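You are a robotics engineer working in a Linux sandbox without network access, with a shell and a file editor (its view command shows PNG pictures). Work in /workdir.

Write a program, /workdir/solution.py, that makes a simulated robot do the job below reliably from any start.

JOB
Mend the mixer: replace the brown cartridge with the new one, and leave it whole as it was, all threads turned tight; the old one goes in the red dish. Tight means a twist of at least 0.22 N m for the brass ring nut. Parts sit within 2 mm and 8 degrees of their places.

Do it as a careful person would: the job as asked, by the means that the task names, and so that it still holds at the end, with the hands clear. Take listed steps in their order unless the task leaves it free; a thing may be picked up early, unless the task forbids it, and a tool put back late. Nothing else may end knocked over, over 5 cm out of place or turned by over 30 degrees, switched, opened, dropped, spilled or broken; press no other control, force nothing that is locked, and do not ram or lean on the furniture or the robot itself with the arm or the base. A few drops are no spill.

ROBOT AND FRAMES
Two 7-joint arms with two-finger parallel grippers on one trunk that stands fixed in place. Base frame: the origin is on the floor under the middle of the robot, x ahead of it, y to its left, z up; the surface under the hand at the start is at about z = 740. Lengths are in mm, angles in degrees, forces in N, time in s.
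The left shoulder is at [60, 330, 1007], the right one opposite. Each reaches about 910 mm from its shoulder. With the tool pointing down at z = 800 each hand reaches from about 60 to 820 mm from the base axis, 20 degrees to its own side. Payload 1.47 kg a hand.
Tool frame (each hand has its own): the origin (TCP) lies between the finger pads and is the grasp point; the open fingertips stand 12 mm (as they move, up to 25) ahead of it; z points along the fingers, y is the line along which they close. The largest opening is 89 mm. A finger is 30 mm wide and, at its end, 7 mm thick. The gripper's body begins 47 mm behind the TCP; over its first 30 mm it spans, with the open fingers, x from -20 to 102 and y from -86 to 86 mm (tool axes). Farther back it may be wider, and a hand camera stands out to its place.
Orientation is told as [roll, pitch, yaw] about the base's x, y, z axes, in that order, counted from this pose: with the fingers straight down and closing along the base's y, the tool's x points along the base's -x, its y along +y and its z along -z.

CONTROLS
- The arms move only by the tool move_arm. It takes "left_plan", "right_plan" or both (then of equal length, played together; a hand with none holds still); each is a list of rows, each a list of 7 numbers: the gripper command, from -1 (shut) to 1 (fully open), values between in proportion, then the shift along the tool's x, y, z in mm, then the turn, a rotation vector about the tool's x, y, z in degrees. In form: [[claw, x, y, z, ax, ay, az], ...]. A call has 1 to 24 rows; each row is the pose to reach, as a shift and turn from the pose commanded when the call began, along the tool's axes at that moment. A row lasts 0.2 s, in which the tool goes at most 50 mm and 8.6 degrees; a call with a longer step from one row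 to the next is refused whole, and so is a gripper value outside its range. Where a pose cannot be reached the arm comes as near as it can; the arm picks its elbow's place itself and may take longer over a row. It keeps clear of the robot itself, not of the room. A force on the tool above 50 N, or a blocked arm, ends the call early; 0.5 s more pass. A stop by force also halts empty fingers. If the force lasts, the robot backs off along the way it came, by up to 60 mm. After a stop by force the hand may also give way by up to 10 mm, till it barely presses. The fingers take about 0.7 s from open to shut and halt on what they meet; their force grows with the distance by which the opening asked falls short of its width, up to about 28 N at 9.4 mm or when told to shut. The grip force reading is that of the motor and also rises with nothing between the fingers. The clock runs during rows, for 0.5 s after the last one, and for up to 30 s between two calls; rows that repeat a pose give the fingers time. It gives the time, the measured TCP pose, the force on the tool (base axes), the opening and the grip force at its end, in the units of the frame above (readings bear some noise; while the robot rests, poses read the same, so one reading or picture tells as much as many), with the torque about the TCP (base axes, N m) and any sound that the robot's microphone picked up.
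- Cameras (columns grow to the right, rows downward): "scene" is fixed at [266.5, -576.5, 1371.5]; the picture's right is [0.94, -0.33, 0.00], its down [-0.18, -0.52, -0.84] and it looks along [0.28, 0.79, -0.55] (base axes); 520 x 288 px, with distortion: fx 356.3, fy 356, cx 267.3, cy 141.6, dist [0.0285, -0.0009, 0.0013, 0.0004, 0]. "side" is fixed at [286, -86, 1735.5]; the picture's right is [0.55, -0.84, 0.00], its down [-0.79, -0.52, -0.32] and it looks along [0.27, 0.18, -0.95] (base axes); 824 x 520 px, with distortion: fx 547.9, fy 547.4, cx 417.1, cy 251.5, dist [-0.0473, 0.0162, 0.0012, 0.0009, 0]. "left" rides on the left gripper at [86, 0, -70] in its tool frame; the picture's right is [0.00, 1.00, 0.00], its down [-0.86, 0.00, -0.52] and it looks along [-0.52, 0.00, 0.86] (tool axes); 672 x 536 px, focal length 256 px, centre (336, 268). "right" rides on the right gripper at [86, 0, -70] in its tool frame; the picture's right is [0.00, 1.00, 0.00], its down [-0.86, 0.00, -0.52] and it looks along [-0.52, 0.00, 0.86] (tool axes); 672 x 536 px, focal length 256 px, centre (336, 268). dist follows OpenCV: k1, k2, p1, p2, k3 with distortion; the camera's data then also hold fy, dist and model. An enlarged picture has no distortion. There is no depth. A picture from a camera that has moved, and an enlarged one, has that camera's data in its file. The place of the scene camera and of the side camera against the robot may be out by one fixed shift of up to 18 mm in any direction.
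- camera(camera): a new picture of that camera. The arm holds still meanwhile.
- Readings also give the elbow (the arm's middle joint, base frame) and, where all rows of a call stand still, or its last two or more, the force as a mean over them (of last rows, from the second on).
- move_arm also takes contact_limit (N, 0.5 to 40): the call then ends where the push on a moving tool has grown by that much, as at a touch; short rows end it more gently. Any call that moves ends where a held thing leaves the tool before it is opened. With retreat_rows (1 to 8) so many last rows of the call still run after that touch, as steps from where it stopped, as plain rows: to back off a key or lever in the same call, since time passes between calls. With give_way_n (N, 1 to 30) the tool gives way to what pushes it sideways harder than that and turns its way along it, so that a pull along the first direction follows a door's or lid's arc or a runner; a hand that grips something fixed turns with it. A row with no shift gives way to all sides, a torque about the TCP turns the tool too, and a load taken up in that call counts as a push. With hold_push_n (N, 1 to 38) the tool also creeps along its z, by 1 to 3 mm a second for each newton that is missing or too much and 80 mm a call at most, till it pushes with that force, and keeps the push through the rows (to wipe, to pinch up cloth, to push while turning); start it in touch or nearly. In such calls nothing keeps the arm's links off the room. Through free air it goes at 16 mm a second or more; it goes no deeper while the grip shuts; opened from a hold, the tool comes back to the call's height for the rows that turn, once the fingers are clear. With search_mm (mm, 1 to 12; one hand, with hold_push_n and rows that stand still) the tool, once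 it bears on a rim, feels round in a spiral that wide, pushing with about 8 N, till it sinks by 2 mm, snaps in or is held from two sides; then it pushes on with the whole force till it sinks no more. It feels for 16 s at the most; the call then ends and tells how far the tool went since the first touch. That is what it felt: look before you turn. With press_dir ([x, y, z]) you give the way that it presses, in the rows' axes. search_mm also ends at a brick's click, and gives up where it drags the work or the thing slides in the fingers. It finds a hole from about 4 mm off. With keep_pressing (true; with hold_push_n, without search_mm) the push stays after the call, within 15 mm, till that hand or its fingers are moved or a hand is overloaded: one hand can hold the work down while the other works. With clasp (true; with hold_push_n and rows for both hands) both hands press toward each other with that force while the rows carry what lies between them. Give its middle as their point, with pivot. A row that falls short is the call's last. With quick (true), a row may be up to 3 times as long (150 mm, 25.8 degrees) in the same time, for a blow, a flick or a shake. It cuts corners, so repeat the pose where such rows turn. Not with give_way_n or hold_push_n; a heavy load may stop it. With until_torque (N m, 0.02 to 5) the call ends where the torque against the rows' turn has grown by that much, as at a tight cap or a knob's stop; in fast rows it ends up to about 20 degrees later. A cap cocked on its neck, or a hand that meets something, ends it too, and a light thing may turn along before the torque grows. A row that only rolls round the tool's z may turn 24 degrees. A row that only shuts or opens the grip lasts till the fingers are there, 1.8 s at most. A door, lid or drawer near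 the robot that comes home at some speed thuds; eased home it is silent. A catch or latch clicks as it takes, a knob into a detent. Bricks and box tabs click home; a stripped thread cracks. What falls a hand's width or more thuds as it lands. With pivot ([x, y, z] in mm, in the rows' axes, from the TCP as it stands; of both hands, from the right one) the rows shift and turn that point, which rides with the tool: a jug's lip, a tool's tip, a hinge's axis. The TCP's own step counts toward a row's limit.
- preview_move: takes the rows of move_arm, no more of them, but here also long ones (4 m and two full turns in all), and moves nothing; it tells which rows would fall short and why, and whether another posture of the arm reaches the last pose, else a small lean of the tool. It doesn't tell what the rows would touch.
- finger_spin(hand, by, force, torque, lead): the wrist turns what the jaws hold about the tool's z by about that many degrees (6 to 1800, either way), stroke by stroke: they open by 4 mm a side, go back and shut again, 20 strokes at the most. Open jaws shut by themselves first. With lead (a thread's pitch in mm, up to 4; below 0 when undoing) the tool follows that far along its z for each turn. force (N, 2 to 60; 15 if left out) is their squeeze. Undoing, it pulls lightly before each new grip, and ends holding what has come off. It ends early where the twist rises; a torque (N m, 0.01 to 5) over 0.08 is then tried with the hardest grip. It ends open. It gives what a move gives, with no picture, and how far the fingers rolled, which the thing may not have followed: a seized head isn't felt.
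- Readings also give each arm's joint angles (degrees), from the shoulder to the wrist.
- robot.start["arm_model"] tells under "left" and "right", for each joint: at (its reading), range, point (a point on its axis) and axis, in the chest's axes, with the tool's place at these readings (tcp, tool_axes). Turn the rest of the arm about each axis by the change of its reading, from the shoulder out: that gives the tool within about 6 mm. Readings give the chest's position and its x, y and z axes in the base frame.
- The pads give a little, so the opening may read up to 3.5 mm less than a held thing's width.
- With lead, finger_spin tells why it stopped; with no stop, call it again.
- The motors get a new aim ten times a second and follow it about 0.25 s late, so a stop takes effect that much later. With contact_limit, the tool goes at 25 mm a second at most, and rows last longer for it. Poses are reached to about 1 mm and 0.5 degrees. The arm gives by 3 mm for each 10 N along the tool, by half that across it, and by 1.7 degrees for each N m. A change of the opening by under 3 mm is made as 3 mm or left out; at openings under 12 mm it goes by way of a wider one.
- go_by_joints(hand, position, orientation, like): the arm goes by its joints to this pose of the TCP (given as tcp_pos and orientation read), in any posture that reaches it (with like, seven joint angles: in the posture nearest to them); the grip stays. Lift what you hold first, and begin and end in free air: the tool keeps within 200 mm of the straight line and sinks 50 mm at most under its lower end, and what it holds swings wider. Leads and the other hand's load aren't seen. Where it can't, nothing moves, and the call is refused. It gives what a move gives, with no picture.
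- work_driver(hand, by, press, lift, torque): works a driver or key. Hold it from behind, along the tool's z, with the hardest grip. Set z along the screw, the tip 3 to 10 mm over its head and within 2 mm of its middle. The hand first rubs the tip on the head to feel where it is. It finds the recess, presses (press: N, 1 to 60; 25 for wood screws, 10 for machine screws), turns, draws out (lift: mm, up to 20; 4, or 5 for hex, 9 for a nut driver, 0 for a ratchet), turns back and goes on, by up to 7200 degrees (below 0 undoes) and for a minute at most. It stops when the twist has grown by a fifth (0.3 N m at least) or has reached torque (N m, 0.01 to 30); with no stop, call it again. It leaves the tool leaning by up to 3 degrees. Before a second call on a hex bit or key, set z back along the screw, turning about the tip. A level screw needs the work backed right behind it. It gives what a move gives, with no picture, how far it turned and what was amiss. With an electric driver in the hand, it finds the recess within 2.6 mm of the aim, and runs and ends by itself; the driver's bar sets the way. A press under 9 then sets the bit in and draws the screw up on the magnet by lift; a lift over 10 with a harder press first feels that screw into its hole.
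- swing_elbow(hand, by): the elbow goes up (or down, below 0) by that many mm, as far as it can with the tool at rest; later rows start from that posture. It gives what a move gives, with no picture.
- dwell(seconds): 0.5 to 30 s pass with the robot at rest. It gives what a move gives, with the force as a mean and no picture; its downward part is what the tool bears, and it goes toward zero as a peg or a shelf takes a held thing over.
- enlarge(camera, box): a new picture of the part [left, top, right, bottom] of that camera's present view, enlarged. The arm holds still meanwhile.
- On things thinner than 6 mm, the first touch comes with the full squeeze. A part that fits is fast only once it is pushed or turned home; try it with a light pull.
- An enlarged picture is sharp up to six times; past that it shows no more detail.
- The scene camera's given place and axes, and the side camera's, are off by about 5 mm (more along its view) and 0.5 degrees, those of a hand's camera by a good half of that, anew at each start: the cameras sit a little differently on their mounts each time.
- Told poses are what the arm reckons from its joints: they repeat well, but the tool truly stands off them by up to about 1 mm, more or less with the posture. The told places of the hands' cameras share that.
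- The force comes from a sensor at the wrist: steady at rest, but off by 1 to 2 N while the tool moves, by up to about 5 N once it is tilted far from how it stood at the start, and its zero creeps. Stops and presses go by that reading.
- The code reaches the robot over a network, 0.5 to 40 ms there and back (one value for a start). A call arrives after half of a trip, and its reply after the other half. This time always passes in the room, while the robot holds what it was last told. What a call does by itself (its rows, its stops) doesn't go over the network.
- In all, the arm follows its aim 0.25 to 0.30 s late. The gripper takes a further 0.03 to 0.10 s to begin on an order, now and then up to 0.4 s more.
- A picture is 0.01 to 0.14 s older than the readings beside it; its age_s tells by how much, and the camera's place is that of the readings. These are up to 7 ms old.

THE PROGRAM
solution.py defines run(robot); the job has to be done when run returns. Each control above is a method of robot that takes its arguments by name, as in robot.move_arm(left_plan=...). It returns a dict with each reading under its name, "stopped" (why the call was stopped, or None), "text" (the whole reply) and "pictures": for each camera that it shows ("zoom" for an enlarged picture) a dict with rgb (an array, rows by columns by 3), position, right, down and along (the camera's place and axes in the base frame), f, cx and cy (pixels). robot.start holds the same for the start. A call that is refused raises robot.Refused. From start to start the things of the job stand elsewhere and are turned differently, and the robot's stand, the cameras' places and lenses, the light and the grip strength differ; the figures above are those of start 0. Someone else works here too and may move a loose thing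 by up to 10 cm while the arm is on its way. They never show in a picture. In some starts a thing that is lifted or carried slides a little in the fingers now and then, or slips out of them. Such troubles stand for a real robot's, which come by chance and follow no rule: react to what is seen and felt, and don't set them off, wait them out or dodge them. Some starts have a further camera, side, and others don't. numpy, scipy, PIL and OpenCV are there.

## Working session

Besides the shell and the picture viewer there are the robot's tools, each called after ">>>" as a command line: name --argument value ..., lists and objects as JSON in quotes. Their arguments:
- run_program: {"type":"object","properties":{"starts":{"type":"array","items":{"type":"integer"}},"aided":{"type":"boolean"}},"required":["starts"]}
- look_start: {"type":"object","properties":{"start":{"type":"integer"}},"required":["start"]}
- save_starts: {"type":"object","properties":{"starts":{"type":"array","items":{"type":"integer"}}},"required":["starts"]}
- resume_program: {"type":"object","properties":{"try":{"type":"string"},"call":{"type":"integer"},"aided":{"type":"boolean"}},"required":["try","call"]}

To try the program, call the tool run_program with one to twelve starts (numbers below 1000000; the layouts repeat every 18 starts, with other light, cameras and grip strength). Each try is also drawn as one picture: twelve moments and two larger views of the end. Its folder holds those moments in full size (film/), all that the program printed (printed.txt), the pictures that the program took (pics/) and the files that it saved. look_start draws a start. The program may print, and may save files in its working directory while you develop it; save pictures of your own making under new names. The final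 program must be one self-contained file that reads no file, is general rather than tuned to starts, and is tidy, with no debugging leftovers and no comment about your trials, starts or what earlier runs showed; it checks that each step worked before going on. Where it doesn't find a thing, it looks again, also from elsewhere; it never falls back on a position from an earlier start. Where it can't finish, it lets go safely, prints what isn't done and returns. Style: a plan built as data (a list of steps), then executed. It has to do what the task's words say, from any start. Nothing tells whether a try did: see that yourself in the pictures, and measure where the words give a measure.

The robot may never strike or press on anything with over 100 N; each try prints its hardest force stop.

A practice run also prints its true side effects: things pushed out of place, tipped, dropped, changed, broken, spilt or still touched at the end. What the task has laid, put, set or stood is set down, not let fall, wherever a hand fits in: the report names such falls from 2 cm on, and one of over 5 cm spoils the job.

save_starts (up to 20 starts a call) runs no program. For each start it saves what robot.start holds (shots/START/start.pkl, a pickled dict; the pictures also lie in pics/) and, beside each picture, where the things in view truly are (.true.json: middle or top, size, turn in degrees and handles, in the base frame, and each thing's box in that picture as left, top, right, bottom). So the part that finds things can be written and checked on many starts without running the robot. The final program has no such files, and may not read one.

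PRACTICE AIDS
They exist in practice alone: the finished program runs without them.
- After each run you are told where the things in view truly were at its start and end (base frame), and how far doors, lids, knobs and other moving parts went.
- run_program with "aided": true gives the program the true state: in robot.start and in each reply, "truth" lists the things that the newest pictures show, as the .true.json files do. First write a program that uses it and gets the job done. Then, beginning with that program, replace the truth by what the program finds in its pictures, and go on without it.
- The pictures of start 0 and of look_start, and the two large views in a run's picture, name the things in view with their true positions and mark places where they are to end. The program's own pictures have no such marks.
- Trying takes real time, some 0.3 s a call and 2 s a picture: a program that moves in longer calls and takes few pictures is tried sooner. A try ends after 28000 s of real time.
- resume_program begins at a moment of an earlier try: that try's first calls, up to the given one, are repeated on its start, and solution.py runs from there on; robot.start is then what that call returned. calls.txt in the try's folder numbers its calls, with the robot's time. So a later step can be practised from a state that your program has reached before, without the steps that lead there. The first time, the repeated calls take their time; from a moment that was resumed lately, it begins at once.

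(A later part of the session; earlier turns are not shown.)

```bash
cd /workdir && cut -c1-200 runs/011_start0/trace.txt
```

```text
   0    0.0 carry_out(find the tap)
   0    0.0   find_flat(BOARD_TOP, P[556.0, 90.0, 749.0, 180.0, 0.0], 180, 9) -> (0.81, P[556.4, 89.5, 749.0, 180.0, 0.0]) cpu 2.1
   0    0.0   find_board() -> (0.81, P[556.4, 89.5, 749.0, 180.0, 0.0]) cpu 2.1
   0    0.0   find_flat(BOARD_TOP, P[551.5, 90.2, 749.0, 179.9, 0.0], 180, 9) -> (0.80, P[549.1, 86.9, 749.0, 179.3, 0.0])
   0    0.0   find_board() -> (0.80, P[549.1, 86.9, 749.0, 179.3, 0.0])
   1    5.9   travel(right, T[330.1, -329.9, 1096.9, -30.0, 0.0, 0.0]) -> None at T[330.0, -330.1, 1096.2, -30.1, 0.1, 0.2] w 88.9 F [-0.2, 0.4, 0.3] tw 0.00 
   2    9.1   travel(left, T[578.4, 89.5, 959.0, 5.1, 0.0, 0.0], 89.00) -> None at T[578.6, 89.6, 959.1, 5.0, 0.1, 0.1] w 88.9 F [-0.1, -0.1, -0.1] tw 0.00 
   3    9.1   find_flat(BLOCK, P[578.4, 89.5, 857.0, 180.0, 0.0], 120, 24) -> (0.89, P[578.4, 90.5, 857.0, 179.9, 0.0])
   3    9.1 carry_out(measure how the camera sits)
   4   11.5   travel(left, T[578.4, 90.5, 940.0, 0.2, 0.0, 0.0], 89.00) -> None at T[578.7, 90.5, 939.7, 0.2, 0.0, 0.1] w 88.9 F [-0.2, -0.2, 0.1] tw 0.00 
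   5   11.5   fit_mount(list1, [[568.4, 95.5, 904.2], [568.4, 85.5, 904.2]]) -> (P[86.0, -0.0, -70.0, 90.0, 31.2], [0.3, 0.6], 0.00)
   6   16.6   travel(left, T[578.7, 91.0, 940.0, 90.3, 0.0, 0.0], 89.00) -> None at T[578.7, 91.0, 939.8, 90.4, 0.2, 0.1] w 88.9 F [0.0, 0.0, -0.1] tw 0.01 
   7   16.6   fit_mount(list2, [[568.7, 96.1, 904.2], [568.7, 86.1, 904.2]]) -> (P[86.8, -1.0, -69.3, 90.0, 31.1], [-1.4, -1.1], 0.40)
   8   21.5   travel(left, T[577.3, 90.0, 940.0, -179.9, 0.0, 0.0], 89.00) -> None at T[578.0, 90.1, 940.4, -179.8, 0.0, 0.0] w 88.9 F [0.1, -0.2, -0.2] tw 0.00 
   9   21.5   fit_mount(list3, [[567.3, 95.0, 904.2], [567.3, 85.0, 904.2]]) -> (P[86.8, -1.0, -69.1, 90.0, 31.1], [-0.1, 0.1], 0.64)
  10   26.5   travel(left, T[577.2, 90.1, 940.0, -89.9, 0.0, 0.0], 89.00) -> None at T[577.3, 90.2, 940.0, -89.9, -0.1, -0.1] w 88.9 F [-0.1, 0.0, 0.1] tw 0.00 
  11   26.5   fit_mount(list4, [[567.2, 95.1, 904.2], [567.2, 85.1, 904.2]]) -> (P[86.5, -1.2, -68.8, 90.0, 31.1], [0.1, -0.1], 1.03)
  12   32.2   travel(left, T[517.3, 130.0, 980.0, -178.6, 0.0, 0.0], 89.00) -> None at T[517.3, 130.3, 980.1, -178.6, 0.2, 0.2] w 88.9 F [0.0, -0.1, 0.3] tw 0.00 
  13   32.2   fit_mount(list5, [[567.3, 95.1, 904.2], [567.2, 85.1, 904.2]]) -> (P[87.0, -1.2, -69.5, 90.0, 31.1], [-0.1, 0.0], 1.05)
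  14   37.7   travel(left, T[517.2, 130.0, 980.0, 91.4, 0.0, 0.0], 89.00) -> None at T[517.0, 129.8, 979.7, 91.4, 0.2, -0.0] w 88.9 F [-0.2, -0.1, 0.0] tw 0.00 
  15   37.7   fit_mount(list6, [[567.2, 95.1, 904.2], [567.2, 85.1, 904.2]]) -> (P[87.0, -1.1, -69.5, 90.1, 31.1], [0.0, 0.0], 1.03)
  15   37.7 carry_out(find the red dish)
  16   43.5   travel(left, T[596.9, -70.0, 959.0, -6.7, 0.0, 0.0], 89.00) -> None at T[596.9, -69.9, 958.6, -6.6, 0.1, -0.3] w 88.9 F [-0.1, -0.3, -0.1] tw 0.00 
  17   43.5   find_flat(DISH, P[525.5, -122.9, 749.0, 179.9, 0.0], 48, 90) -> (0.86, P[524.0, -120.2, 749.0, 179.9, 0.0])
  17   43.5   find_dish(P[556.4, 89.5, 749.0, 180.0, 0.0]) -> (0.86, P[524.0, -120.2, 749.0, 179.9, 0.0])
  17   43.5 carry_out(stand the new cartridge ready)
  17   43.5   locate(new cartridge)
  18   44.8     travel(left, T[596.9, -70.0, 959.0, -6.7, 0.0, 0.0], 89.00) -> None at T[597.1, -69.8, 958.8, -6.6, 0.0, -0.3] w 88.9 F [-0.1, -0.3, 0.1] tw 0.00 
  19   44.8     candidates(new cartridge, P[596.9, -70.0, 769.0, 179.9, 0.0], 120) -> list1
  20   44.8     find_part(new cartridge, P[554.9, -14.0, 749.0, 179.9, 0.0]) -> (0.81, P[555.0, -13.9, 748.9, -109.6, 0.2])
  20   44.8   choose(new cartridge, list1) -> Move(6 left hold T[-0.1, 0.2, 66.4, -165.0, 0.0, 0.2] -> P[577.2, 90.0, 819.0, 179.9, 0.0])
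  20   44.8 carry_out(pull off the lever)
  20   44.8   locate(lever)
  20   44.8   locate(lever)
  20   44.8   parking(lever) -> list300
  20   44.8   choose(lever, list300) -> Move(10 left hold T[-0.0, 0.0, 28.2, -165.0, 0.0, 0.0] -> P[581.5, 264.5, 749.0, -165.0, 0.0])
  20   44.8   pick(lever, Move(10 left hold T[-0.0, 0.0, 28.2, -165.0, 0.0, 0.0] -> P[581.5, 264.5, 749.0, -165.0, 0.0]))
  20   44.8     inspect_tap()
  21   49.5       travel(left, T[577.2, 90.0, 940.0, 0.1, 0.0, 0.0], 89.00) -> None at T[577.3, 90.0, 939.9, -0.1, 0.0, 0.0] w 88.9 F [-0.2, -0.1, -0.3] tw -0.01 
  22   49.5       find_flat(BLOCK, P[577.2, 90.0, 857.0, 179.9, 0.0], 12, 6) -> (0.86, P[577.5, 89.8, 857.0, 179.9, 0.0])
  23   49.5       find_on_tap(lever, P[577.5, 89.8, 857.0, 179.9, 0.0]) -> (0.69, P[577.1, 89.9, 878.0, 179.8, 0.0])
  23   49.5     = inspect_tap -> 
  24   51.7     travel(left, T[577.1, 89.9, 938.7, 14.8, 0.0, 0.0], 66.80) -> None at T[577.4, 89.6, 939.1, 14.7, 0.0, 0.1] w 66.8 F [0.1, -0.4, -0.1] tw 0.00 
  24   51.7     settle(left, T[577.1, 89.9, 938.7, 14.8, 0.0, 0.0], 0.80) -> None at T[577.4, 89.6, 939.1, 14.7, 0.0, 0.1] w 66.8 F [0.1, -0.4, -0.1] tw 0.00 
  25   53.7     touch(left, T[577.1, 89.9, 906.2, 14.8, 0.0, 0.0], 5, 5) -> False at T[576.5, 89.4, 905.8, 14.7, 0.0, 0.1] w 66.8 F [0.0, -0.1, 0.2] tw 0.01 
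  28   56.0     settle(left, T[577.1, 89.9, 906.2, 14.8, 0.0, 0.0]) -> None at T[576.7, 89.6, 905.7, 14.8, 0.2, -0.3] w 66.8 F [0.2, -0.2, 0.0] tw -0.01 
  29   57.7     HEARD pop
  29   57.7     grip(left, 0) -> None at T[576.9, 89.9, 906.1, 14.8, 0.2, -0.2] w 44.4 F [-0.2, -0.2, -0.1] tw 0.00 pop
  29   57.7     lift(left, lever, 31.01)
  30   59.9       touch(left, T[577.1, 89.9, 937.2, 14.8, 0.0, 0.0], 16, 4) -> False at T[577.4, 89.9, 937.4, 14.8, 0.2, -0.3] w 44.4 F [-0.1, -0.4, -1.1] tw 0.00 pop
  31   59.9       find_in_hand(P[577.6, 89.9, 909.3, 179.8, 0.1]) -> (0.75, P[578.0, 89.8, 909.0, 179.5, 0.5])
  31   59.9       look_in_hand(left) -> True hold T[0.4, -0.2, 28.4, -164.7, 0.7, -0.2]
  31   59.9     = lift -> True
  31   59.9   = pick -> True
  31   59.9   put(left)
  31   59.9     parking(lever) -> list300
  32   64.6     travel(left, T[581.1, 264.5, 812.4, 30.3, 0.7, -0.2]) -> None at T[580.6, 263.9, 811.4, 30.6, 0.9, -0.5] w 44.4 F [0.0, -0.3, -1.0] tw 0.00 pop
  33   64.6     find_in_hand(P[581.0, 263.7, 783.0, -164.7, 0.3]) -> (0.78, P[581.6, 264.1, 782.6, -164.9, 0.6])
  33   64.6     look_in_hand(left) -> True hold T[0.8, 0.0, 28.8, -164.5, 1.3, -0.1]
  33   64.6     parking(lever) -> list300
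  35   70.3     touch(left, T[580.8, 264.3, 766.8, 30.5, 1.3, -0.1], 3, 2.50) -> True at T[580.6, 263.1, 777.1, 30.6, 1.2, -0.1] w 44.4 F [-0.3, -0.3, 0.0] tw 0.00 pop
  35   70.3     lower(left, T[580.8, 264.3, 777.8, 30.5, 1.3, -0.1], 4) -> -0.74 at T[580.6, 263.1, 777.1, 30.6, 1.2, -0.1] w 44.4 F [-0.3, -0.3, 0.0] tw 0.00 pop
  35   70.3     release(left, P[581.5, 264.5, 749.0, -165.0, 0.0])
  36   71.7       grip(left, 66.80) -> None at T[580.6, 263.3, 777.1, 30.6, 1.6, -0.5] w 66.8 F [-0.2, 0.1, 0.1] tw 0.01 pop
  38   72.7     find_part(lever, P[581.5, 264.5, 749.0, -165.0, 0.0]) -> (0.77, P[580.6, 262.6, 748.9, -163.8, 0.0])
  38   72.7   = put -> True
  38   72.7   locate(lever)
  38   72.7 carry_out(pull off the dome)
  38   72.7   locate(dome)
  38   72.7   locate(dome)
  38   72.7   parking(dome) -> list288
  38   72.7   choose(dome, list288) -> Move(19 left hold T[-0.0, 0.0, 28.4, -165.0, 0.0, 0.0] -> P[631.5, 339.5, 749.0, -160.0, 0.0])
  38   72.7   pick(dome, Move(19 left hold T[-0.0, 0.0, 28.4, -165.0, 0.0, 0.0] -> P[631.5, 339.5, 749.0, -160.0, 0.0]))
  38   72.7     inspect_tap()
  39   76.5       travel(left, T[577.1, 89.9, 940.0, 0.1, 0.0, 0.0], 89.00) -> None at T[576.4, 89.0, 939.0, 0.3, 0.1, 0.2] w 88.9 F [0.1, -0.3, -0.1] tw 0.00 pop
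  40   76.5       find_flat(BLOCK, P[577.1, 89.9, 857.0, 179.9, 0.0], 12, 6) -> (0.87, P[577.3, 89.8, 857.0, 179.9, 0.0])
  41   76.5       find_on_tap(dome, P[577.3, 89.8, 857.0, 179.9, 0.0]) -> (0.79, P[577.0, 89.9, 856.9, 179.9, 0.0])
  41   76.5     = inspect_tap -> 
  42   78.5     travel(left, T[577.0, 89.9, 938.3, 14.9, 0.0, 0.0], 69.20) -> None at T[576.5, 89.1, 937.0, 14.8, 0.1, 0.1] w 68.9 F [0.2, -0.3, 0.0] tw -0.01 pop
  45   80.8     settle(left, T[577.0, 89.9, 938.3, 14.9, 0.0, 0.0], 0.80) -> None at T[576.6, 90.3, 938.0, 14.8, 0.1, 0.1] w 68.9 F [-0.1, -0.2, -0.2] tw -0.01 pop
  46   83.6     touch(left, T[577.0, 89.9, 885.3, 14.9, 0.0, 0.0], 5, 5) -> False at T[576.7, 89.9, 885.0, 14.8, 0.0, 0.1] w 68.9 F [0.0, -0.2, -0.1] tw 0.00 pop
  49   85.9     settle(left, T[577.0, 89.9, 885.3, 14.9, 0.0, 0.0]) -> None at T[577.9, 89.7, 886.0, 14.8, 0.0, 0.1] w 68.9 F [0.0, 0.0, -0.1] tw -0.01 pop
  50   87.6     grip(left, 0) -> None at T[577.8, 90.2, 886.0, 14.8, 0.2, 0.2] w 48.6 F [0.3, 0.0, 0.1] tw 0.00 pop
  50   87.6     lift(left, dome, 52.06)
  51   91.0       HEARD pop
  51   91.0       touch(left, T[577.0, 89.9, 937.4, 14.9, 0.0, 0.0], 16, 4) -> False at T[578.2, 90.4, 938.1, 14.8, 0.1, 0.1] w 48.6 F [-0.2, -0.3, -0.7] tw 0.00 poppop
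  52   91.0       find_in_hand(P[577.4, 90.1, 909.0, 179.9, 0.1]) -> (0.72, P[578.3, 90.3, 908.4, 179.9, 0.5])
  52   91.0       look_in_hand(left) -> True hold T[-0.1, -0.2, 29.7, -165.1, 0.6, 0.2]
  52   91.0     = lift -> True
  52   91.0   = pick -> True
  52   91.0   put(left)
  52   91.0     parking(dome) -> list288
  53   95.5     travel(left, T[631.6, 339.6, 813.7, 34.9, 0.6, 0.2]) -> None at T[632.1, 339.4, 813.4, 34.9, 0.7, 0.3] w 48.6 F [-0.3, -0.2, -0.3] tw 0.01 poppop
  54   95.5     find_in_hand(P[631.9, 339.2, 783.7, -160.0, 0.2]) -> (0.76, P[631.9, 339.2, 783.7, -160.0, 0.3])
  54   95.5     look_in_hand(left) -> True hold T[-0.1, -0.2, 29.7, -165.1, 0.5, 0.1]
  54   95.5     parking(dome) -> list288
  56  100.4     touch(left, T[631.6, 339.7, 767.7, 34.9, 0.5, 0.1], 3, 2.50) -> True at T[632.2, 339.7, 778.3, 35.0, 0.5, 0.0] w 48.6 F [0.0, 0.0, 0.1] tw 0.00 poppop
  56  100.4     lower(left, T[631.6, 339.7, 778.7, 34.9, 0.5, 0.1], 4) -> -0.42 at T[632.2, 339.7, 778.3, 35.0, 0.5, 0.0] w 48.6 F [0.0, 0.0, 0.1] tw 0.00 poppop
  56  100.4     release(left, P[631.5, 339.5, 749.0, -160.0, 0.0])
  57  101.6       grip(left, 69.20) -> None at T[632.2, 339.7, 778.3, 35.0, 0.5, 0.0] w 68.9 F [-0.3, -0.1, -0.2] tw 0.00 poppop
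  59  102.5     find_part(dome, P[631.5, 339.5, 749.0, -160.0, 0.0]) -> (0.89, P[631.4, 338.8, 748.8, -160.0, 0.0])
  59  102.5   = put -> True
  59  102.5   locate(dome)
  59  102.5 carry_out(unscrew the ring nut)
  59  102.5   locate(ring nut)
  59  102.5   locate(ring nut)
  59  102.5   parking(ring nut) -> list288
  59  102.5   choose(ring nut, list288) -> Move(22 left hold T[0.0, -0.0, 35.0, -150.0, 0.0, 0.0] -> P[531.5, 339.5, 749.0, -120.0, 0.0])
  59  102.5   pick(ring nut, Move(22 left hold T[0.0, -0.0, 35.0, -150.0, 0.0, 0.0] -> P[531.5, 339.5, 749.0, -120.0, 0.0]))
  59  102.5     inspect_tap()
  60  106.3       travel(left, T[577.0, 89.9, 940.0, 0.1, 0.0, 0.0], 89.00) -> None at T[576.7, 89.7, 940.5, 0.0, 0.3, 0.1] w 88.9 F [-0.2, -0.3, 0.0] tw 0.00 poppop
  61  106.3       find_flat(BLOCK, P[577.0, 89.9, 857.0, 179.9, 0.0], 12, 6) -> (0.92, P[577.9, 89.6, 857.0, 180.0, 0.0])
  62  106.3       find_on_tap(ring nut, P[577.9, 89.6, 857.0, 180.0, 0.0]) -> (0.77, P[577.8, 89.7, 848.1, -180.0, 0.0])
  62  106.3     = inspect_tap -> 
  63  109.2     travel(left, T[577.8, 89.7, 938.5, 30.0, 0.0, 0.0], 60.60) -> None at T[577.9, 89.8, 938.6, 29.8, 0.3, 0.1] w 60.9 F [-0.1, -0.2, 0.0] tw 0.00 poppop
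  63  109.2     settle(left, T[577.8, 89.7, 938.5, 30.0, 0.0, 0.0], 0.80) -> None at T[577.9, 89.8, 938.6, 29.8, 0.3, 0.1] w 60.9 F [-0.1, -0.2, 0.0] tw 0.00 poppop
  64  112.2     touch(left, T[577.8, 89.7, 883.0, 30.0, 0.0, 0.0], 5, 5) -> False at T[577.9, 89.3, 882.3, 29.8, 0.4, 0.1] w 60.9 F [-0.3, -0.3, 0.0] tw 0.00 poppop
  67  114.5     settle(left, T[577.8, 89.7, 883.0, 30.0, 0.0, 0.0]) -> None at T[577.9, 89.1, 883.6, 29.8, -0.3, -0.0] w 60.9 F [-0.3, 0.0, -0.3] tw 0.00 poppop
  68  115.9     grip(left, 0) -> None at T[577.4, 90.1, 884.0, 30.0, -0.3, 0.2] w 38.1 F [-2.4, 2.0, 0.6] tw 0.02 poppop
  68  115.9     unscrew(ring nut)
  69  117.0       grip(left, 52.60) -> None at T[577.7, 89.7, 882.9, 30.0, -0.3, 0.2] w 52.5 F [-0.2, -0.3, 0.0] tw 0.00 poppop
  74  121.0       settle(left, T[577.8, 89.7, 884.0, 0.0, 0.0, 0.0]) -> None at T[577.3, 89.8, 884.2, -0.3, -0.3, 0.2] w 52.8 F [-0.5, -0.1, 0.0] tw -0.01 poppop
  75  122.2       grip(left, 0) -> None at T[577.3, 90.2, 884.3, -0.2, -0.3, 0.3] w 38.5 F [-0.4, -0.3, 0.2] tw 0.00 poppop
  75  122.2       regrip_nut(ring nut, 30) -> -0.01 at T[577.3, 90.2, 884.3, -0.2, -0.3, 0.3] w 38.5 F [-0.4, -0.3, 0.2] tw 0.00 poppop
  76  123.8       turn_nut(ring nut, 20, 5) -> None at T[577.3, 90.3, 884.4, 20.0, -0.3, 0.3] w 38.5 F [-0.5, 0.1, 0.2] tw -0.01 poppop
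  78  129.1       turn_nut(ring nut, 280, 14) -> None at T[577.4, 89.9, 885.5, -60.1, 0.0, 0.1] w 38.5 F [0.5, 0.0, 0.1] tw -0.01 poppop
  79  130.3       grip(left, 52.60) -> None at T[577.4, 89.8, 885.5, -60.1, 0.4, 0.4] w 52.8 F [-0.3, -0.3, -0.2] tw 0.00 poppop
  86  138.0       settle(left, T[577.8, 89.7, 884.0, 0.1, 0.0, 0.0]) -> None at T[577.7, 89.9, 884.4, 0.2, -0.1, -0.1] w 52.8 F [0.0, -0.2, 0.0] tw 0.00 poppop
  87  139.2       grip(left, 0) -> None at T[577.8, 90.3, 884.4, 0.2, -0.1, 0.0] w 38.1 F [0.7, 2.0, 0.0] tw -0.01 poppop
  87  139.2       regrip_nut(ring nut, 30) -> 0.00 at T[577.8, 90.3, 884.4, 0.2, -0.1, 0.0] w 38.1 F [0.7, 2.0, 0.0] tw -0.01 poppop
  88  140.7       turn_nut(ring nut, 20, 5) -> None at T[577.7, 90.4, 884.5, 20.2, -0.1, 0.0] w 38.1 F [0.6, 2.7, 0.0] tw -0.03 poppop
  90  146.2       turn_nut(ring nut, 280, 14) -> None at T[577.5, 89.8, 885.7, -59.4, -0.2, 0.0] w 38.1 F [0.3, 0.2, -0.2] tw 0.00 poppop
  91  147.3       grip(left, 52.60) -> None at T[577.3, 89.6, 885.6, -59.4, -0.2, 0.0] w 52.5 F [-0.4, -0.3, -0.1] tw 0.00 poppop
  98  155.3       settle(left, T[577.8, 89.7, 884.0, 0.5, 0.0, 0.0]) -> None at T[577.3, 89.4, 883.1, 0.4, 0.1, 0.1] w 52.5 F [-0.2, -0.3, 0.0] tw 0.00 poppop
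  99  156.7       grip(left, 0) -> None at T[577.3, 90.0, 883.0, 0.5, 0.0, 0.0] w 38.1 F [-2.0, 2.2, 0.0] tw -0.01 poppop
  99  156.7       regrip_nut(ring nut, 30) -> 0.00 at T[577.3, 90.0, 883.0, 0.5, 0.0, 0.0] w 38.1 F [-2.0, 2.2, 0.0] tw -0.01 poppop
 100  159.0       turn_nut(ring nut, 20, 5) -> None at T[577.3, 90.0, 883.1, 20.3, 0.0, 0.0] w 38.1 F [-0.1, 0.3, 0.4] tw -0.02 poppop
 102  164.4       turn_nut(ring nut, 280, 14) -> None at T[577.2, 90.1, 884.4, -59.5, -0.1, 0.0] w 38.1 F [-0.2, 0.4, -0.5] tw 0.00 poppop
 105  167.9       grip(left, 52.60) -> None at T[577.4, 89.2, 884.9, -59.5, 0.0, 0.0] w 52.5 F [-0.4, -0.4, 0.0] tw 0.00 poppop
 111  175.2       settle(left, T[577.8, 89.7, 884.2, 0.5, 0.0, 0.0]) -> None at T[577.7, 89.3, 884.6, 0.7, 0.2, 0.0] w 52.5 F [-0.3, -0.5, -0.1] tw 0.00 poppop
 112  176.4       grip(left, 0) -> None at T[577.6, 90.0, 884.8, 0.8, 0.2, 0.1] w 38.1 F [0.4, 2.1, 0.0] tw 0.00 poppop
 112  176.4       regrip_nut(ring nut, 30) -> 0.00 at T[577.6, 90.0, 884.8, 0.8, 0.2, 0.1] w 38.1 F [0.4, 2.1, 0.0] tw 0.00 poppop
 113  178.0       turn_nut(ring nut, 20, 5) -> None at T[577.6, 90.1, 884.9, 20.5, 0.2, 0.1] w 38.1 F [0.3, 2.1, 0.3] tw -0.03 poppop
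< truncated lines 144-224 >
...-0.8], 4) -> -0.67 at T[631.3, -36.2, 816.1, 15.5, 0.0, -0.9] w 23.4 F [0.2, -0.5, -0.1] tw 0.00 poppop
 160  252.6     release(left, P[631.4, -35.5, 749.0, 180.0, 0.0])
 161  254.0       grip(left, 46.00) -> None at T[631.2, -36.1, 816.1, 15.5, 0.0, -0.9] w 45.5 F [-0.3, -0.6, -0.1] tw 0.00 poppop
 163  255.1     find_part(old cartridge, P[631.4, -35.5, 749.0, 180.0, 0.0]) -> (0.82, P[631.7, -36.9, 748.8, 179.6, 0.1])
 163  255.1   = put -> True
 163  255.1   locate(old cartridge)
 164  258.4   travel(left, T[526.9, -121.0, 959.0, -14.0, 0.0, 0.0], 89.00) -> None at T[527.5, -120.3, 959.2, -14.5, 0.1, -0.3] w 88.9 F [-0.3, -0.6, -0.1] tw 0.00 poppop
 165  258.4   find_flat(DISH, P[525.9, -123.4, 749.0, 179.9, 0.0], 48, 90) -> (0.86, P[522.7, -121.5, 749.0, 179.9, 0.0])
 165  258.4   find_flat(DISH, P[641.3, 179.8, 749.0, 163.6, 0.0], 48, 90) -> (0.29, P[668.7, 136.8, 749.0, 86.9, 0.0])
 165  258.4   find_dish(P[556.4, 89.5, 749.0, 180.0, 0.0]) -> (0.86, P[522.7, -121.5, 749.0, 179.9, 0.0])
 166  258.4   find_part(old cartridge, P[631.7, -36.9, 748.8, 179.6, 0.1]) -> (0.76, P[632.1, -37.1, 748.8, 179.5, 0.2])
 166  258.4   locate(old cartridge)
 166  258.4   choose(old cartridge, list324) -> Move(2 left hold T[-0.2, -0.0, 66.4, -165.0, 0.2, 0.0] -> P[522.7, -121.5, 753.0, 149.9, 0.0])
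 166  258.4   pick(old cartridge, Move(2 left hold T[-0.2, -0.0, 66.4, -165.0, 0.2, 0.0] -> P[522.7, -121.5, 753.0, 149.9, 0.0]))
 167  262.4     travel(left, T[632.1, -37.1, 864.2, 14.5, 0.0, 0.0], 46.00) -> None at T[632.9, -36.0, 863.7, 14.2, 0.2, -0.1] w 45.5 F [-0.4, -0.7, 0.0] tw 0.00 poppop
 168  262.4     find_part(old cartridge, P[632.1, -37.1, 748.8, 179.5, 0.2]) -> (0.83, P[631.9, -36.5, 748.7, 179.5, 0.2])
 169  263.5     settle(left, T[631.9, -36.5, 864.1, 14.5, 0.0, 0.0], 0.80) -> None at T[631.6, -36.9, 864.2, 14.8, 0.1, -0.1] w 45.5 F [-0.2, -0.7, 0.0] tw 0.01 poppop
 170  266.1     touch(left, T[631.9, -36.5, 815.1, 14.5, 0.0, 0.0], 5, 5) -> False at T[631.6, -37.0, 815.0, 14.7, 0.2, -0.1] w 45.5 F [-0.3, -0.5, 0.0] tw 0.01 poppop
 171  266.1     find_part(old cartridge, P[631.9, -36.5, 748.7, 179.5, 0.2]) -> (0.82, P[632.0, -36.6, 748.5, 179.4, 0.3])
 174  268.7     settle(left, T[632.0, -36.6, 814.9, 14.4, 0.0, 0.0]) -> None at T[632.6, -36.9, 814.4, 14.8, 0.1, -0.1] w 45.5 F [-0.3, -0.6, -0.1] tw 0.01 poppop
 175  270.1     grip(left, 0) -> None at T[632.6, -36.9, 814.7, 14.8, 0.1, -0.1] w 23.4 F [-0.3, -0.2, 0.1] tw 0.01 poppop
 175  270.1     lift(left, old cartridge, 35.00)
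 176  272.4       touch(left, T[632.0, -36.6, 849.9, 14.4, 0.0, 0.0], 9, 4) -> False at T[632.4, -36.3, 849.9, 14.8, 0.1, -0.1] w 23.4 F [-0.4, -0.8, -0.5] tw 0.00 poppop
 177  272.4       find_in_hand(P[631.8, -36.0, 783.7, 179.4, 0.3]) -> (0.77, P[631.8, -35.9, 783.9, 179.6, 1.0])
 177  272.4       look_in_hand(left) -> True hold T[-0.7, -0.8, 66.0, -164.8, 0.5, -1.0]
 177  272.4     = lift -> True
 177  272.4   = pick -> True
 177  272.4   put(left)
 178  276.1     travel(left, T[523.7, -121.1, 854.0, -14.9, 0.5, -1.0]) -> None at T[524.3, -121.6, 853.9, -14.5, 0.3, -1.3] w 23.4 F [-0.2, -0.6, -0.6] tw 0.00 poppop
 179  276.1     find_in_hand(P[523.4, -122.3, 787.9, 150.3, 0.3]) -> (0.79, P[523.2, -122.3, 787.9, 150.9, 0.4])
 179  276.1     look_in_hand(left) -> True hold T[-0.8, -0.8, 66.0, -165.4, 0.3, -0.9]
 180  276.1     find_flat(DISH, P[526.4, -123.6, 749.0, 179.6, 0.0], 48, 90) -> (0.76, P[526.7, -121.6, 749.0, 179.9, 0.0])
 180  276.1     find_dish(P[556.4, 89.5, 749.0, 180.0, 0.0]) -> (0.76, P[526.7, -121.6, 749.0, 179.9, 0.0])
 182  282.5     touch(left, T[527.7, -121.3, 808.0, -15.6, 0.3, -0.9], 3, 2.50) -> True at T[528.1, -121.7, 818.4, -15.2, 0.2, -1.2] w 23.4 F [0.0, -0.6, 0.2] tw -0.01 poppop
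 182  282.5     lower(left, T[527.7, -121.3, 819.0, -15.6, 0.3, -0.9], 4) -> -0.61 at T[528.1, -121.7, 818.4, -15.2, 0.2, -1.2] w 23.4 F [0.0, -0.6, 0.2] tw -0.01 poppop
 182  282.5     release(left, P[526.7, -121.6, 753.0, 149.9, 0.0])
 183  283.6       grip(left, 46.00) -> None at T[528.1, -121.7, 818.4, -15.2, 0.2, -1.2] w 45.5 F [-0.5, -0.6, 0.0] tw 0.00 poppop
 185  284.8     find_part(old cartridge, P[526.7, -121.6, 753.0, 149.9, 0.0]) -> (0.75, P[526.9, -122.2, 752.8, 149.8, 0.1])
 185  284.8   = put -> True
 185  284.8   locate(old cartridge)
 186  287.3   travel(left, T[526.7, -121.6, 959.0, -14.1, 0.0, 0.0], 89.00) -> None at T[526.7, -121.8, 959.0, -14.2, 0.1, -0.1] w 88.5 F [-0.4, -0.5, -0.1] tw 0.00 poppop
 187  287.3   find_flat(DISH, P[525.8, -123.2, 749.0, 0.1, 0.0], 48, 90) -> (0.86, P[526.8, -121.3, 749.0, -0.2, 0.0])
 187  287.3   find_flat(DISH, P[643.6, 181.0, 749.0, 162.9, 0.0], 48, 90) -> (0.25, P[639.0, 137.1, 749.0, -108.5, 0.0])
 187  287.3   find_dish(P[556.4, 89.5, 749.0, 180.0, 0.0]) -> (0.86, P[526.8, -121.3, 749.0, -0.2, 0.0])
 188  287.3   find_part(old cartridge, P[526.9, -122.2, 752.8, 149.8, 0.1]) -> (0.69, P[527.2, -122.2, 752.8, 150.1, 0.2])
 188  287.3 carry_out(set the new cartridge in)
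 188  287.3   locate(new cartridge)
 188  287.3   inspect_tap()
 189  291.5     travel(left, T[577.2, 89.4, 940.0, 0.0, 0.0, 0.0], 89.00) -> None at T[578.1, 89.7, 940.3, -0.2, 0.0, 0.1] w 88.5 F [-0.3, -0.5, 0.1] tw 0.00 poppop
 190  291.5     find_flat(BLOCK, P[577.2, 89.4, 857.0, 179.9, 0.0], 12, 6) -> (0.92, P[577.6, 89.5, 857.0, 179.8, 0.0])
 191  291.5     find_on_tap(None, P[577.6, 89.5, 857.0, 179.8, 0.0]) -> (0.90, P[577.3, 90.1, 857.0, 179.8, 0.0])
 191  291.5   = inspect_tap -> 
 191  291.5   locate(new cartridge)
 191  291.5   choose(new cartridge, list1) -> Move(6 left hold T[-0.1, 0.2, 66.4, -165.0, 0.0, 0.2] -> P[577.3, 90.1, 819.0, 179.8, 0.0])
 191  291.5   pick(new cartridge, Move(6 left hold T[-0.1, 0.2, 66.4, -165.0, 0.0, 0.2] -> P[577.3, 90.1, 819.0, 179.8, 0.0]))
 192  296.2     travel(left, T[555.0, -13.9, 864.3, 85.4, 0.0, 0.0], 46.00) -> None at T[555.5, -13.7, 864.2, 85.2, -0.1, 0.0] w 45.8 F [-0.3, -0.4, 0.0] tw 0.00 poppop
 193  296.2     find_part(new cartridge, P[555.0, -13.9, 748.9, -109.6, 0.2]) -> (0.82, P[554.3, -14.1, 748.8, -112.0, 0.1])
 194  297.2     settle(left, T[554.3, -14.1, 864.2, 83.0, 0.0, 0.0], 0.80) -> None at T[554.2, -14.3, 864.5, 83.1, -0.1, 0.0] w 46.5 F [-0.3, -0.5, -0.1] tw 0.00 poppop
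 195  299.8     touch(left, T[554.3, -14.1, 815.2, 83.0, 0.0, 0.0], 5, 5) -> False at T[554.3, -14.5, 815.9, 83.2, -0.1, 0.0] w 45.8 F [-0.5, -0.3, 0.0] tw 0.01 poppop
 196  299.8     find_part(new cartridge, P[554.3, -14.1, 748.8, -112.0, 0.1]) -> (0.84, P[554.5, -13.8, 748.8, -111.8, 0.2])
 198  301.7     settle(left, T[554.5, -13.8, 815.2, 83.2, 0.0, 0.0]) -> None at T[554.6, -13.7, 814.9, 83.2, -0.1, 0.0] w 45.8 F [-0.4, -0.3, 0.0] tw 0.00 poppop
 199  302.9     grip(left, 0) -> None at T[554.5, -13.8, 815.0, 83.1, 0.1, 0.0] w 23.4 F [-0.4, -0.4, 0.1] tw 0.00 poppop
 199  302.9     lift(left, new cartridge, 35.00)
 200  305.2       touch(left, T[554.5, -13.8, 850.2, 83.2, 0.0, 0.0], 9, 4) -> False at T[554.4, -13.5, 849.8, 83.1, 0.1, 0.0] w 23.4 F [-0.4, -0.2, -0.5] tw 0.00 poppop
 201  305.2       find_in_hand(P[554.4, -13.5, 783.6, -111.8, 0.2]) -> (0.82, P[554.2, -13.5, 783.7, -111.1, 0.8])
 201  305.2       look_in_hand(left) -> True hold T[-0.7, -0.5, 66.1, -165.8, 0.8, -0.5]
 201  305.2     = lift -> True
 201  305.2   = pick -> True
 201  305.2   insert(left)
 202  310.7     travel(left, T[578.0, 90.6, 938.1, 14.0, 0.8, -0.5]) -> None at T[578.6, 90.7, 937.4, 14.0, 0.9, -0.7] w 23.4 F [-0.1, -0.2, -0.6] tw 0.00 poppop
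 203  310.7     find_in_hand(P[577.8, 89.9, 871.3, 179.8, 0.2]) -> (0.80, P[577.8, 89.9, 871.0, 178.9, 0.5])
 203  310.7     look_in_hand(left) -> True hold T[-0.4, -0.5, 66.4, -164.9, 0.5, -0.5]
 204  310.7     find_flat(BLOCK, P[577.3, 90.1, 857.0, 179.8, 0.0], 12, 6) -> (0.90, P[577.5, 89.5, 857.0, 179.9, 0.0])
 207  314.4     settle(left, T[577.8, 90.5, 938.4, 15.0, 0.5, -0.5]) -> None at T[577.2, 90.3, 937.8, 15.1, 0.6, -0.2] w 23.4 F [-0.4, -0.2, -0.7] tw 0.00 
 208  316.1     touch(left, T[577.8, 90.5, 917.4, 15.0, 0.5, -0.5], 5, 4) -> False at T[577.8, 90.8, 917.0, 15.1, 0.6, -0.2] w 23.4 F [-0.4, 0.1, -0.6] tw 0.00 
 209  316.9     settle(left, T[577.8, 90.5, 917.4, 15.0, 0.5, -0.5], 0.25) -> None at T[577.9, 90.7, 917.3, 15.1, 0.6, -0.3] w 23.4 F [-0.5, 0.0, -0.7] tw 0.00 
 210  320.6     touch(left, T[577.8, 90.5, 874.4, 15.0, 0.5, -0.5], 3, 2.50) -> True at T[577.9, 90.6, 884.8, 15.1, 0.8, -0.6] w 23.4 F [-0.1, -0.3, 0.3] tw 0.00 
 210  320.6     lower(left, T[577.8, 90.5, 885.4, 15.0, 0.5, -0.5], 2.20) -> -0.57 at T[577.9, 90.6, 884.8, 15.1, 0.8, -0.6] w 23.4 F [-0.1, -0.3, 0.3] tw 0.00 
 210  320.6     release(left, P[577.3, 90.1, 819.0, 179.8, 0.0])
 211  321.8       grip(left, 46.00) -> None at T[577.2, 91.2, 884.8, 15.1, 0.8, -0.7] w 45.5 F [-0.5, -0.4, 0.0] tw 0.01 
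 212  322.9   inspect_tap()
 213  325.5     travel(left, T[577.3, 90.1, 940.0, 0.1, 0.0, 0.0], 89.00) -> None at T[577.4, 89.0, 939.3, 0.2, -0.1, 0.0] w 88.5 F [-0.2, -0.2, 0.1] tw 0.00 
 214  325.5     find_flat(BLOCK, P[577.3, 90.1, 857.0, 179.8, 0.0], 12, 6) -> (0.92, P[577.6, 89.5, 857.0, 179.9, 0.0])
 215  325.5     find_on_tap(new cartridge, P[577.6, 89.5, 857.0, 179.9, 0.0]) -> (0.72, P[577.0, 89.8, 819.0, -178.7, 0.0])
 215  325.5   = inspect_tap -> 
 215  325.5 carry_out(screw the ring nut tight)
 215  325.5   locate(ring nut)
 215  325.5   inspect_tap()
 216  327.4     travel(left, T[577.0, 89.8, 940.0, 0.1, 0.0, 0.0], 89.00) -> None at T[577.4, 89.0, 939.4, 0.2, -0.2, 0.1] w 88.5 F [-0.4, -0.4, 0.1] tw 0.00 
 217  327.4     find_flat(BLOCK, P[577.0, 89.8, 857.0, 179.9, 0.0], 12, 6) -> (0.91, P[577.7, 89.8, 857.0, 179.8, 0.0])
 218  327.4     find_on_tap(new cartridge, P[577.7, 89.8, 857.0, 179.8, 0.0]) -> (0.72, P[577.1, 89.9, 819.0, -178.2, 0.0])
 218  327.4   = inspect_tap -> 
 218  327.4   locate(ring nut)
 218  327.4   choose(ring nut, list1) -> Move(11 left hold T[-0.0, 0.0, 31.5, 0.0, -0.0, -0.0] -> P[577.1, 89.9, 853.5, 179.8, 0.0])
 218  327.4   pick(ring nut, Move(11 left hold T[-0.0, 0.0, 31.5, 0.0, -0.0, -0.0] -> P[577.1, 89.9, 853.5, 179.8, 0.0]))
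 219  332.2     travel(left, T[530.9, 338.2, 810.1, 79.6, 0.0, 0.0], 60.60) -> None at T[531.1, 338.5, 811.1, 79.6, -0.1, 0.1] w 60.5 F [-0.4, -0.4, 0.1] tw 0.00 
 220  332.2     find_part(ring nut, P[530.9, 338.2, 748.7, 79.6, 0.0]) -> (0.11, P[537.8, 329.0, 748.7, 78.7, 0.0])
 220  332.2   = pick -> False
 220  332.2   locate(ring nut)
 221  336.4     travel(left, T[530.9, 338.2, 959.0, 31.0, 0.0, 0.0], 89.00) -> None at T[530.9, 337.2, 959.7, 30.8, -0.3, 0.0] w 88.9 F [-0.3, -0.2, -0.4] tw 0.00 
 222  336.4     candidates(ring nut, P[530.9, 338.2, 769.0, 179.8, 0.0], 120) -> list3
 223  336.4     find_part(ring nut, P[574.9, 318.2, 749.0, 179.8, 0.0]) -> (0.97, P[575.6, 319.4, 748.9, 172.1, 0.0])
 224  336.4     find_part(ring nut, P[628.9, 338.2, 749.0, 179.8, 0.0]) -> (0.31, P[631.5, 337.0, 749.0, 164.5, 0.0])
 225  336.4     find_part(ring nut, P[580.9, 262.2, 749.0, 179.8, 0.0]) -> (0.19, P[585.4, 264.1, 749.0, 168.3, 0.0])
 225  336.4   choose(ring nut, list1) -> None
 225  336.4   parking(ring nut) -> list288
 225  336.4   choose(ring nut, list288) -> None
 225  336.4   locate(ring nut)
 225  336.4   inspect_tap()
 226  340.7     travel(left, T[577.1, 89.9, 940.0, 0.1, 0.0, 0.0], 89.00) -> None at T[577.0, 89.5, 939.3, 0.0, -0.2, 0.4] w 88.9 F [-0.3, -0.4, 0.0] tw 0.00 
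 227  340.7     find_flat(BLOCK, P[577.1, 89.9, 857.0, 179.8, 0.0], 12, 6) -> (0.90, P[577.8, 89.7, 857.0, 179.9, 0.0])
 228  340.7     find_on_tap(new cartridge, P[577.8, 89.7, 857.0, 179.9, 0.0]) -> (0.73, P[577.0, 90.2, 818.9, -177.9, 0.0])
 228  340.7   = inspect_tap -> 
 228  340.7   locate(ring nut)
 228  340.7   choose(ring nut, list1) -> None
 228  340.7   parking(ring nut) -> list288
 228  340.7   choose(ring nut, list288) -> None
 228  340.7   locate(ring nut)
 228  340.7   inspect_tap()
 229  342.6     travel(left, T[577.0, 90.2, 940.0, 0.1, 0.0, 0.0], 89.00) -> None at T[577.1, 89.2, 939.8, 0.0, -0.2, 0.3] w 88.9 F [-0.3, -0.5, -0.2] tw 0.00 
 230  342.6     find_flat(BLOCK, P[577.0, 90.2, 857.0, 179.9, 0.0], 12, 6) -> (0.92, P[577.9, 89.4, 857.0, 179.9, 0.0])
 231  342.6     find_on_tap(new cartridge, P[577.9, 89.4, 857.0, 179.9, 0.0]) -> (0.73, P[577.2, 89.8, 818.9, -178.1, 0.0])
 231  342.6   = inspect_tap -> 
 231  342.6   locate(ring nut)
 231  342.6   choose(ring nut, list1) -> None
 231  342.6   parking(ring nut) -> list288
 231  342.6   choose(ring nut, list288) -> None
 231  342.6   locate(ring nut)
 231  342.6   inspect_tap()
 232  344.5     travel(left, T[577.2, 89.8, 940.0, 0.1, 0.0, 0.0], 89.00) -> None at T[577.1, 89.2, 939.8, 0.0, -0.2, 0.3] w 88.9 F [-0.4, -0.2, -0.3] tw -0.01 
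 233  344.5     find_flat(BLOCK, P[577.2, 89.8, 857.0, 179.9, 0.0], 12, 6) -> (0.92, P[577.9, 89.4, 857.0, 179.9, 0.0])
 234  344.5     find_on_tap(new cartridge, P[577.9, 89.4, 857.0, 179.9, 0.0]) -> (0.73, P[577.2, 89.8, 818.9, -178.0, 0.0])
 234  344.5   = inspect_tap -> 
 234  344.5   locate(ring nut)
 234  344.5   choose(ring nut, list1) -> None
 234  344.5   parking(ring nut) -> list288
 234  344.5   choose(ring nut, list288) -> None
 234  344.5   locate(ring nut)
 234  344.5   inspect_tap()
 235  345.9     travel(left, T[577.2, 89.8, 940.0, 0.1, 0.0, 0.0], 89.00) -> None at T[577.1, 89.2, 939.8, 0.0, -0.2, 0.3] w 88.9 F [-0.4, -0.1, -0.2] tw 0.00 
 236  345.9     find_flat(BLOCK, P[577.2, 89.8, 857.0, 179.9, 0.0], 12, 6) -> (0.92, P[577.9, 89.5, 857.0, 180.0, 0.0])
 237  345.9     find_on_tap(new cartridge, P[577.9, 89.5, 857.0, 180.0, 0.0]) -> (0.73, P[577.3, 89.7, 818.9, -178.2, 0.0])
 237  345.9   = inspect_tap -> 
 237  345.9   locate(ring nut)
 237  345.9   choose(ring nut, list1) -> None
 237  345.9   parking(ring nut) -> list288
 237  345.9   choose(ring nut, list288) -> None
 237  345.9   locate(ring nut)
 237  345.9   inspect_tap()
 238  347.4     travel(left, T[577.3, 89.7, 940.0, 0.1, 0.0, 0.0], 89.00) -> None at T[577.1, 89.2, 939.8, 0.0, -0.2, 0.3] w 88.9 F [-0.3, -0.4, -0.1] tw 0.00 
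 239  347.4     find_flat(BLOCK, P[577.3, 89.7, 857.0, 180.0, 0.0], 12, 6) -> (0.92, P[577.9, 89.4, 857.0, 180.0, 0.0])
 240  347.4     find_on_tap(new cartridge, P[577.9, 89.4, 857.0, 180.0, 0.0]) -> (0.73, P[577.3, 89.7, 818.9, -178.2, 0.0])
 240  347.4   = inspect_tap -> 
 240  347.4   locate(ring nut)
 240  347.4   choose(ring nut, list1) -> None
 240  347.4   parking(ring nut) -> list288
 240  347.4   choose(ring nut, list288) -> None
 240  347.4 = carry_out -> 
 240  347.4 carry_out(take the hands away)
 241  352.2   travel(left, T[330.1, 330.1, 1096.9, 30.0, 0.0, 0.0], 89.00) -> None at T[329.2, 329.0, 1096.7, 29.9, -0.1, 0.1] w 88.9 F [-0.2, -0.4, -0.3] tw 0.00 
 242  352.9   travel(right, T[330.1, -329.9, 1096.9, -30.0, 0.0, 0.0], 89.00) -> None at T[330.2, -329.7, 1096.4, -30.0, 0.1, 0.2] w 88.9 F [-0.6, -0.2, 0.0] tw 0.00 
```

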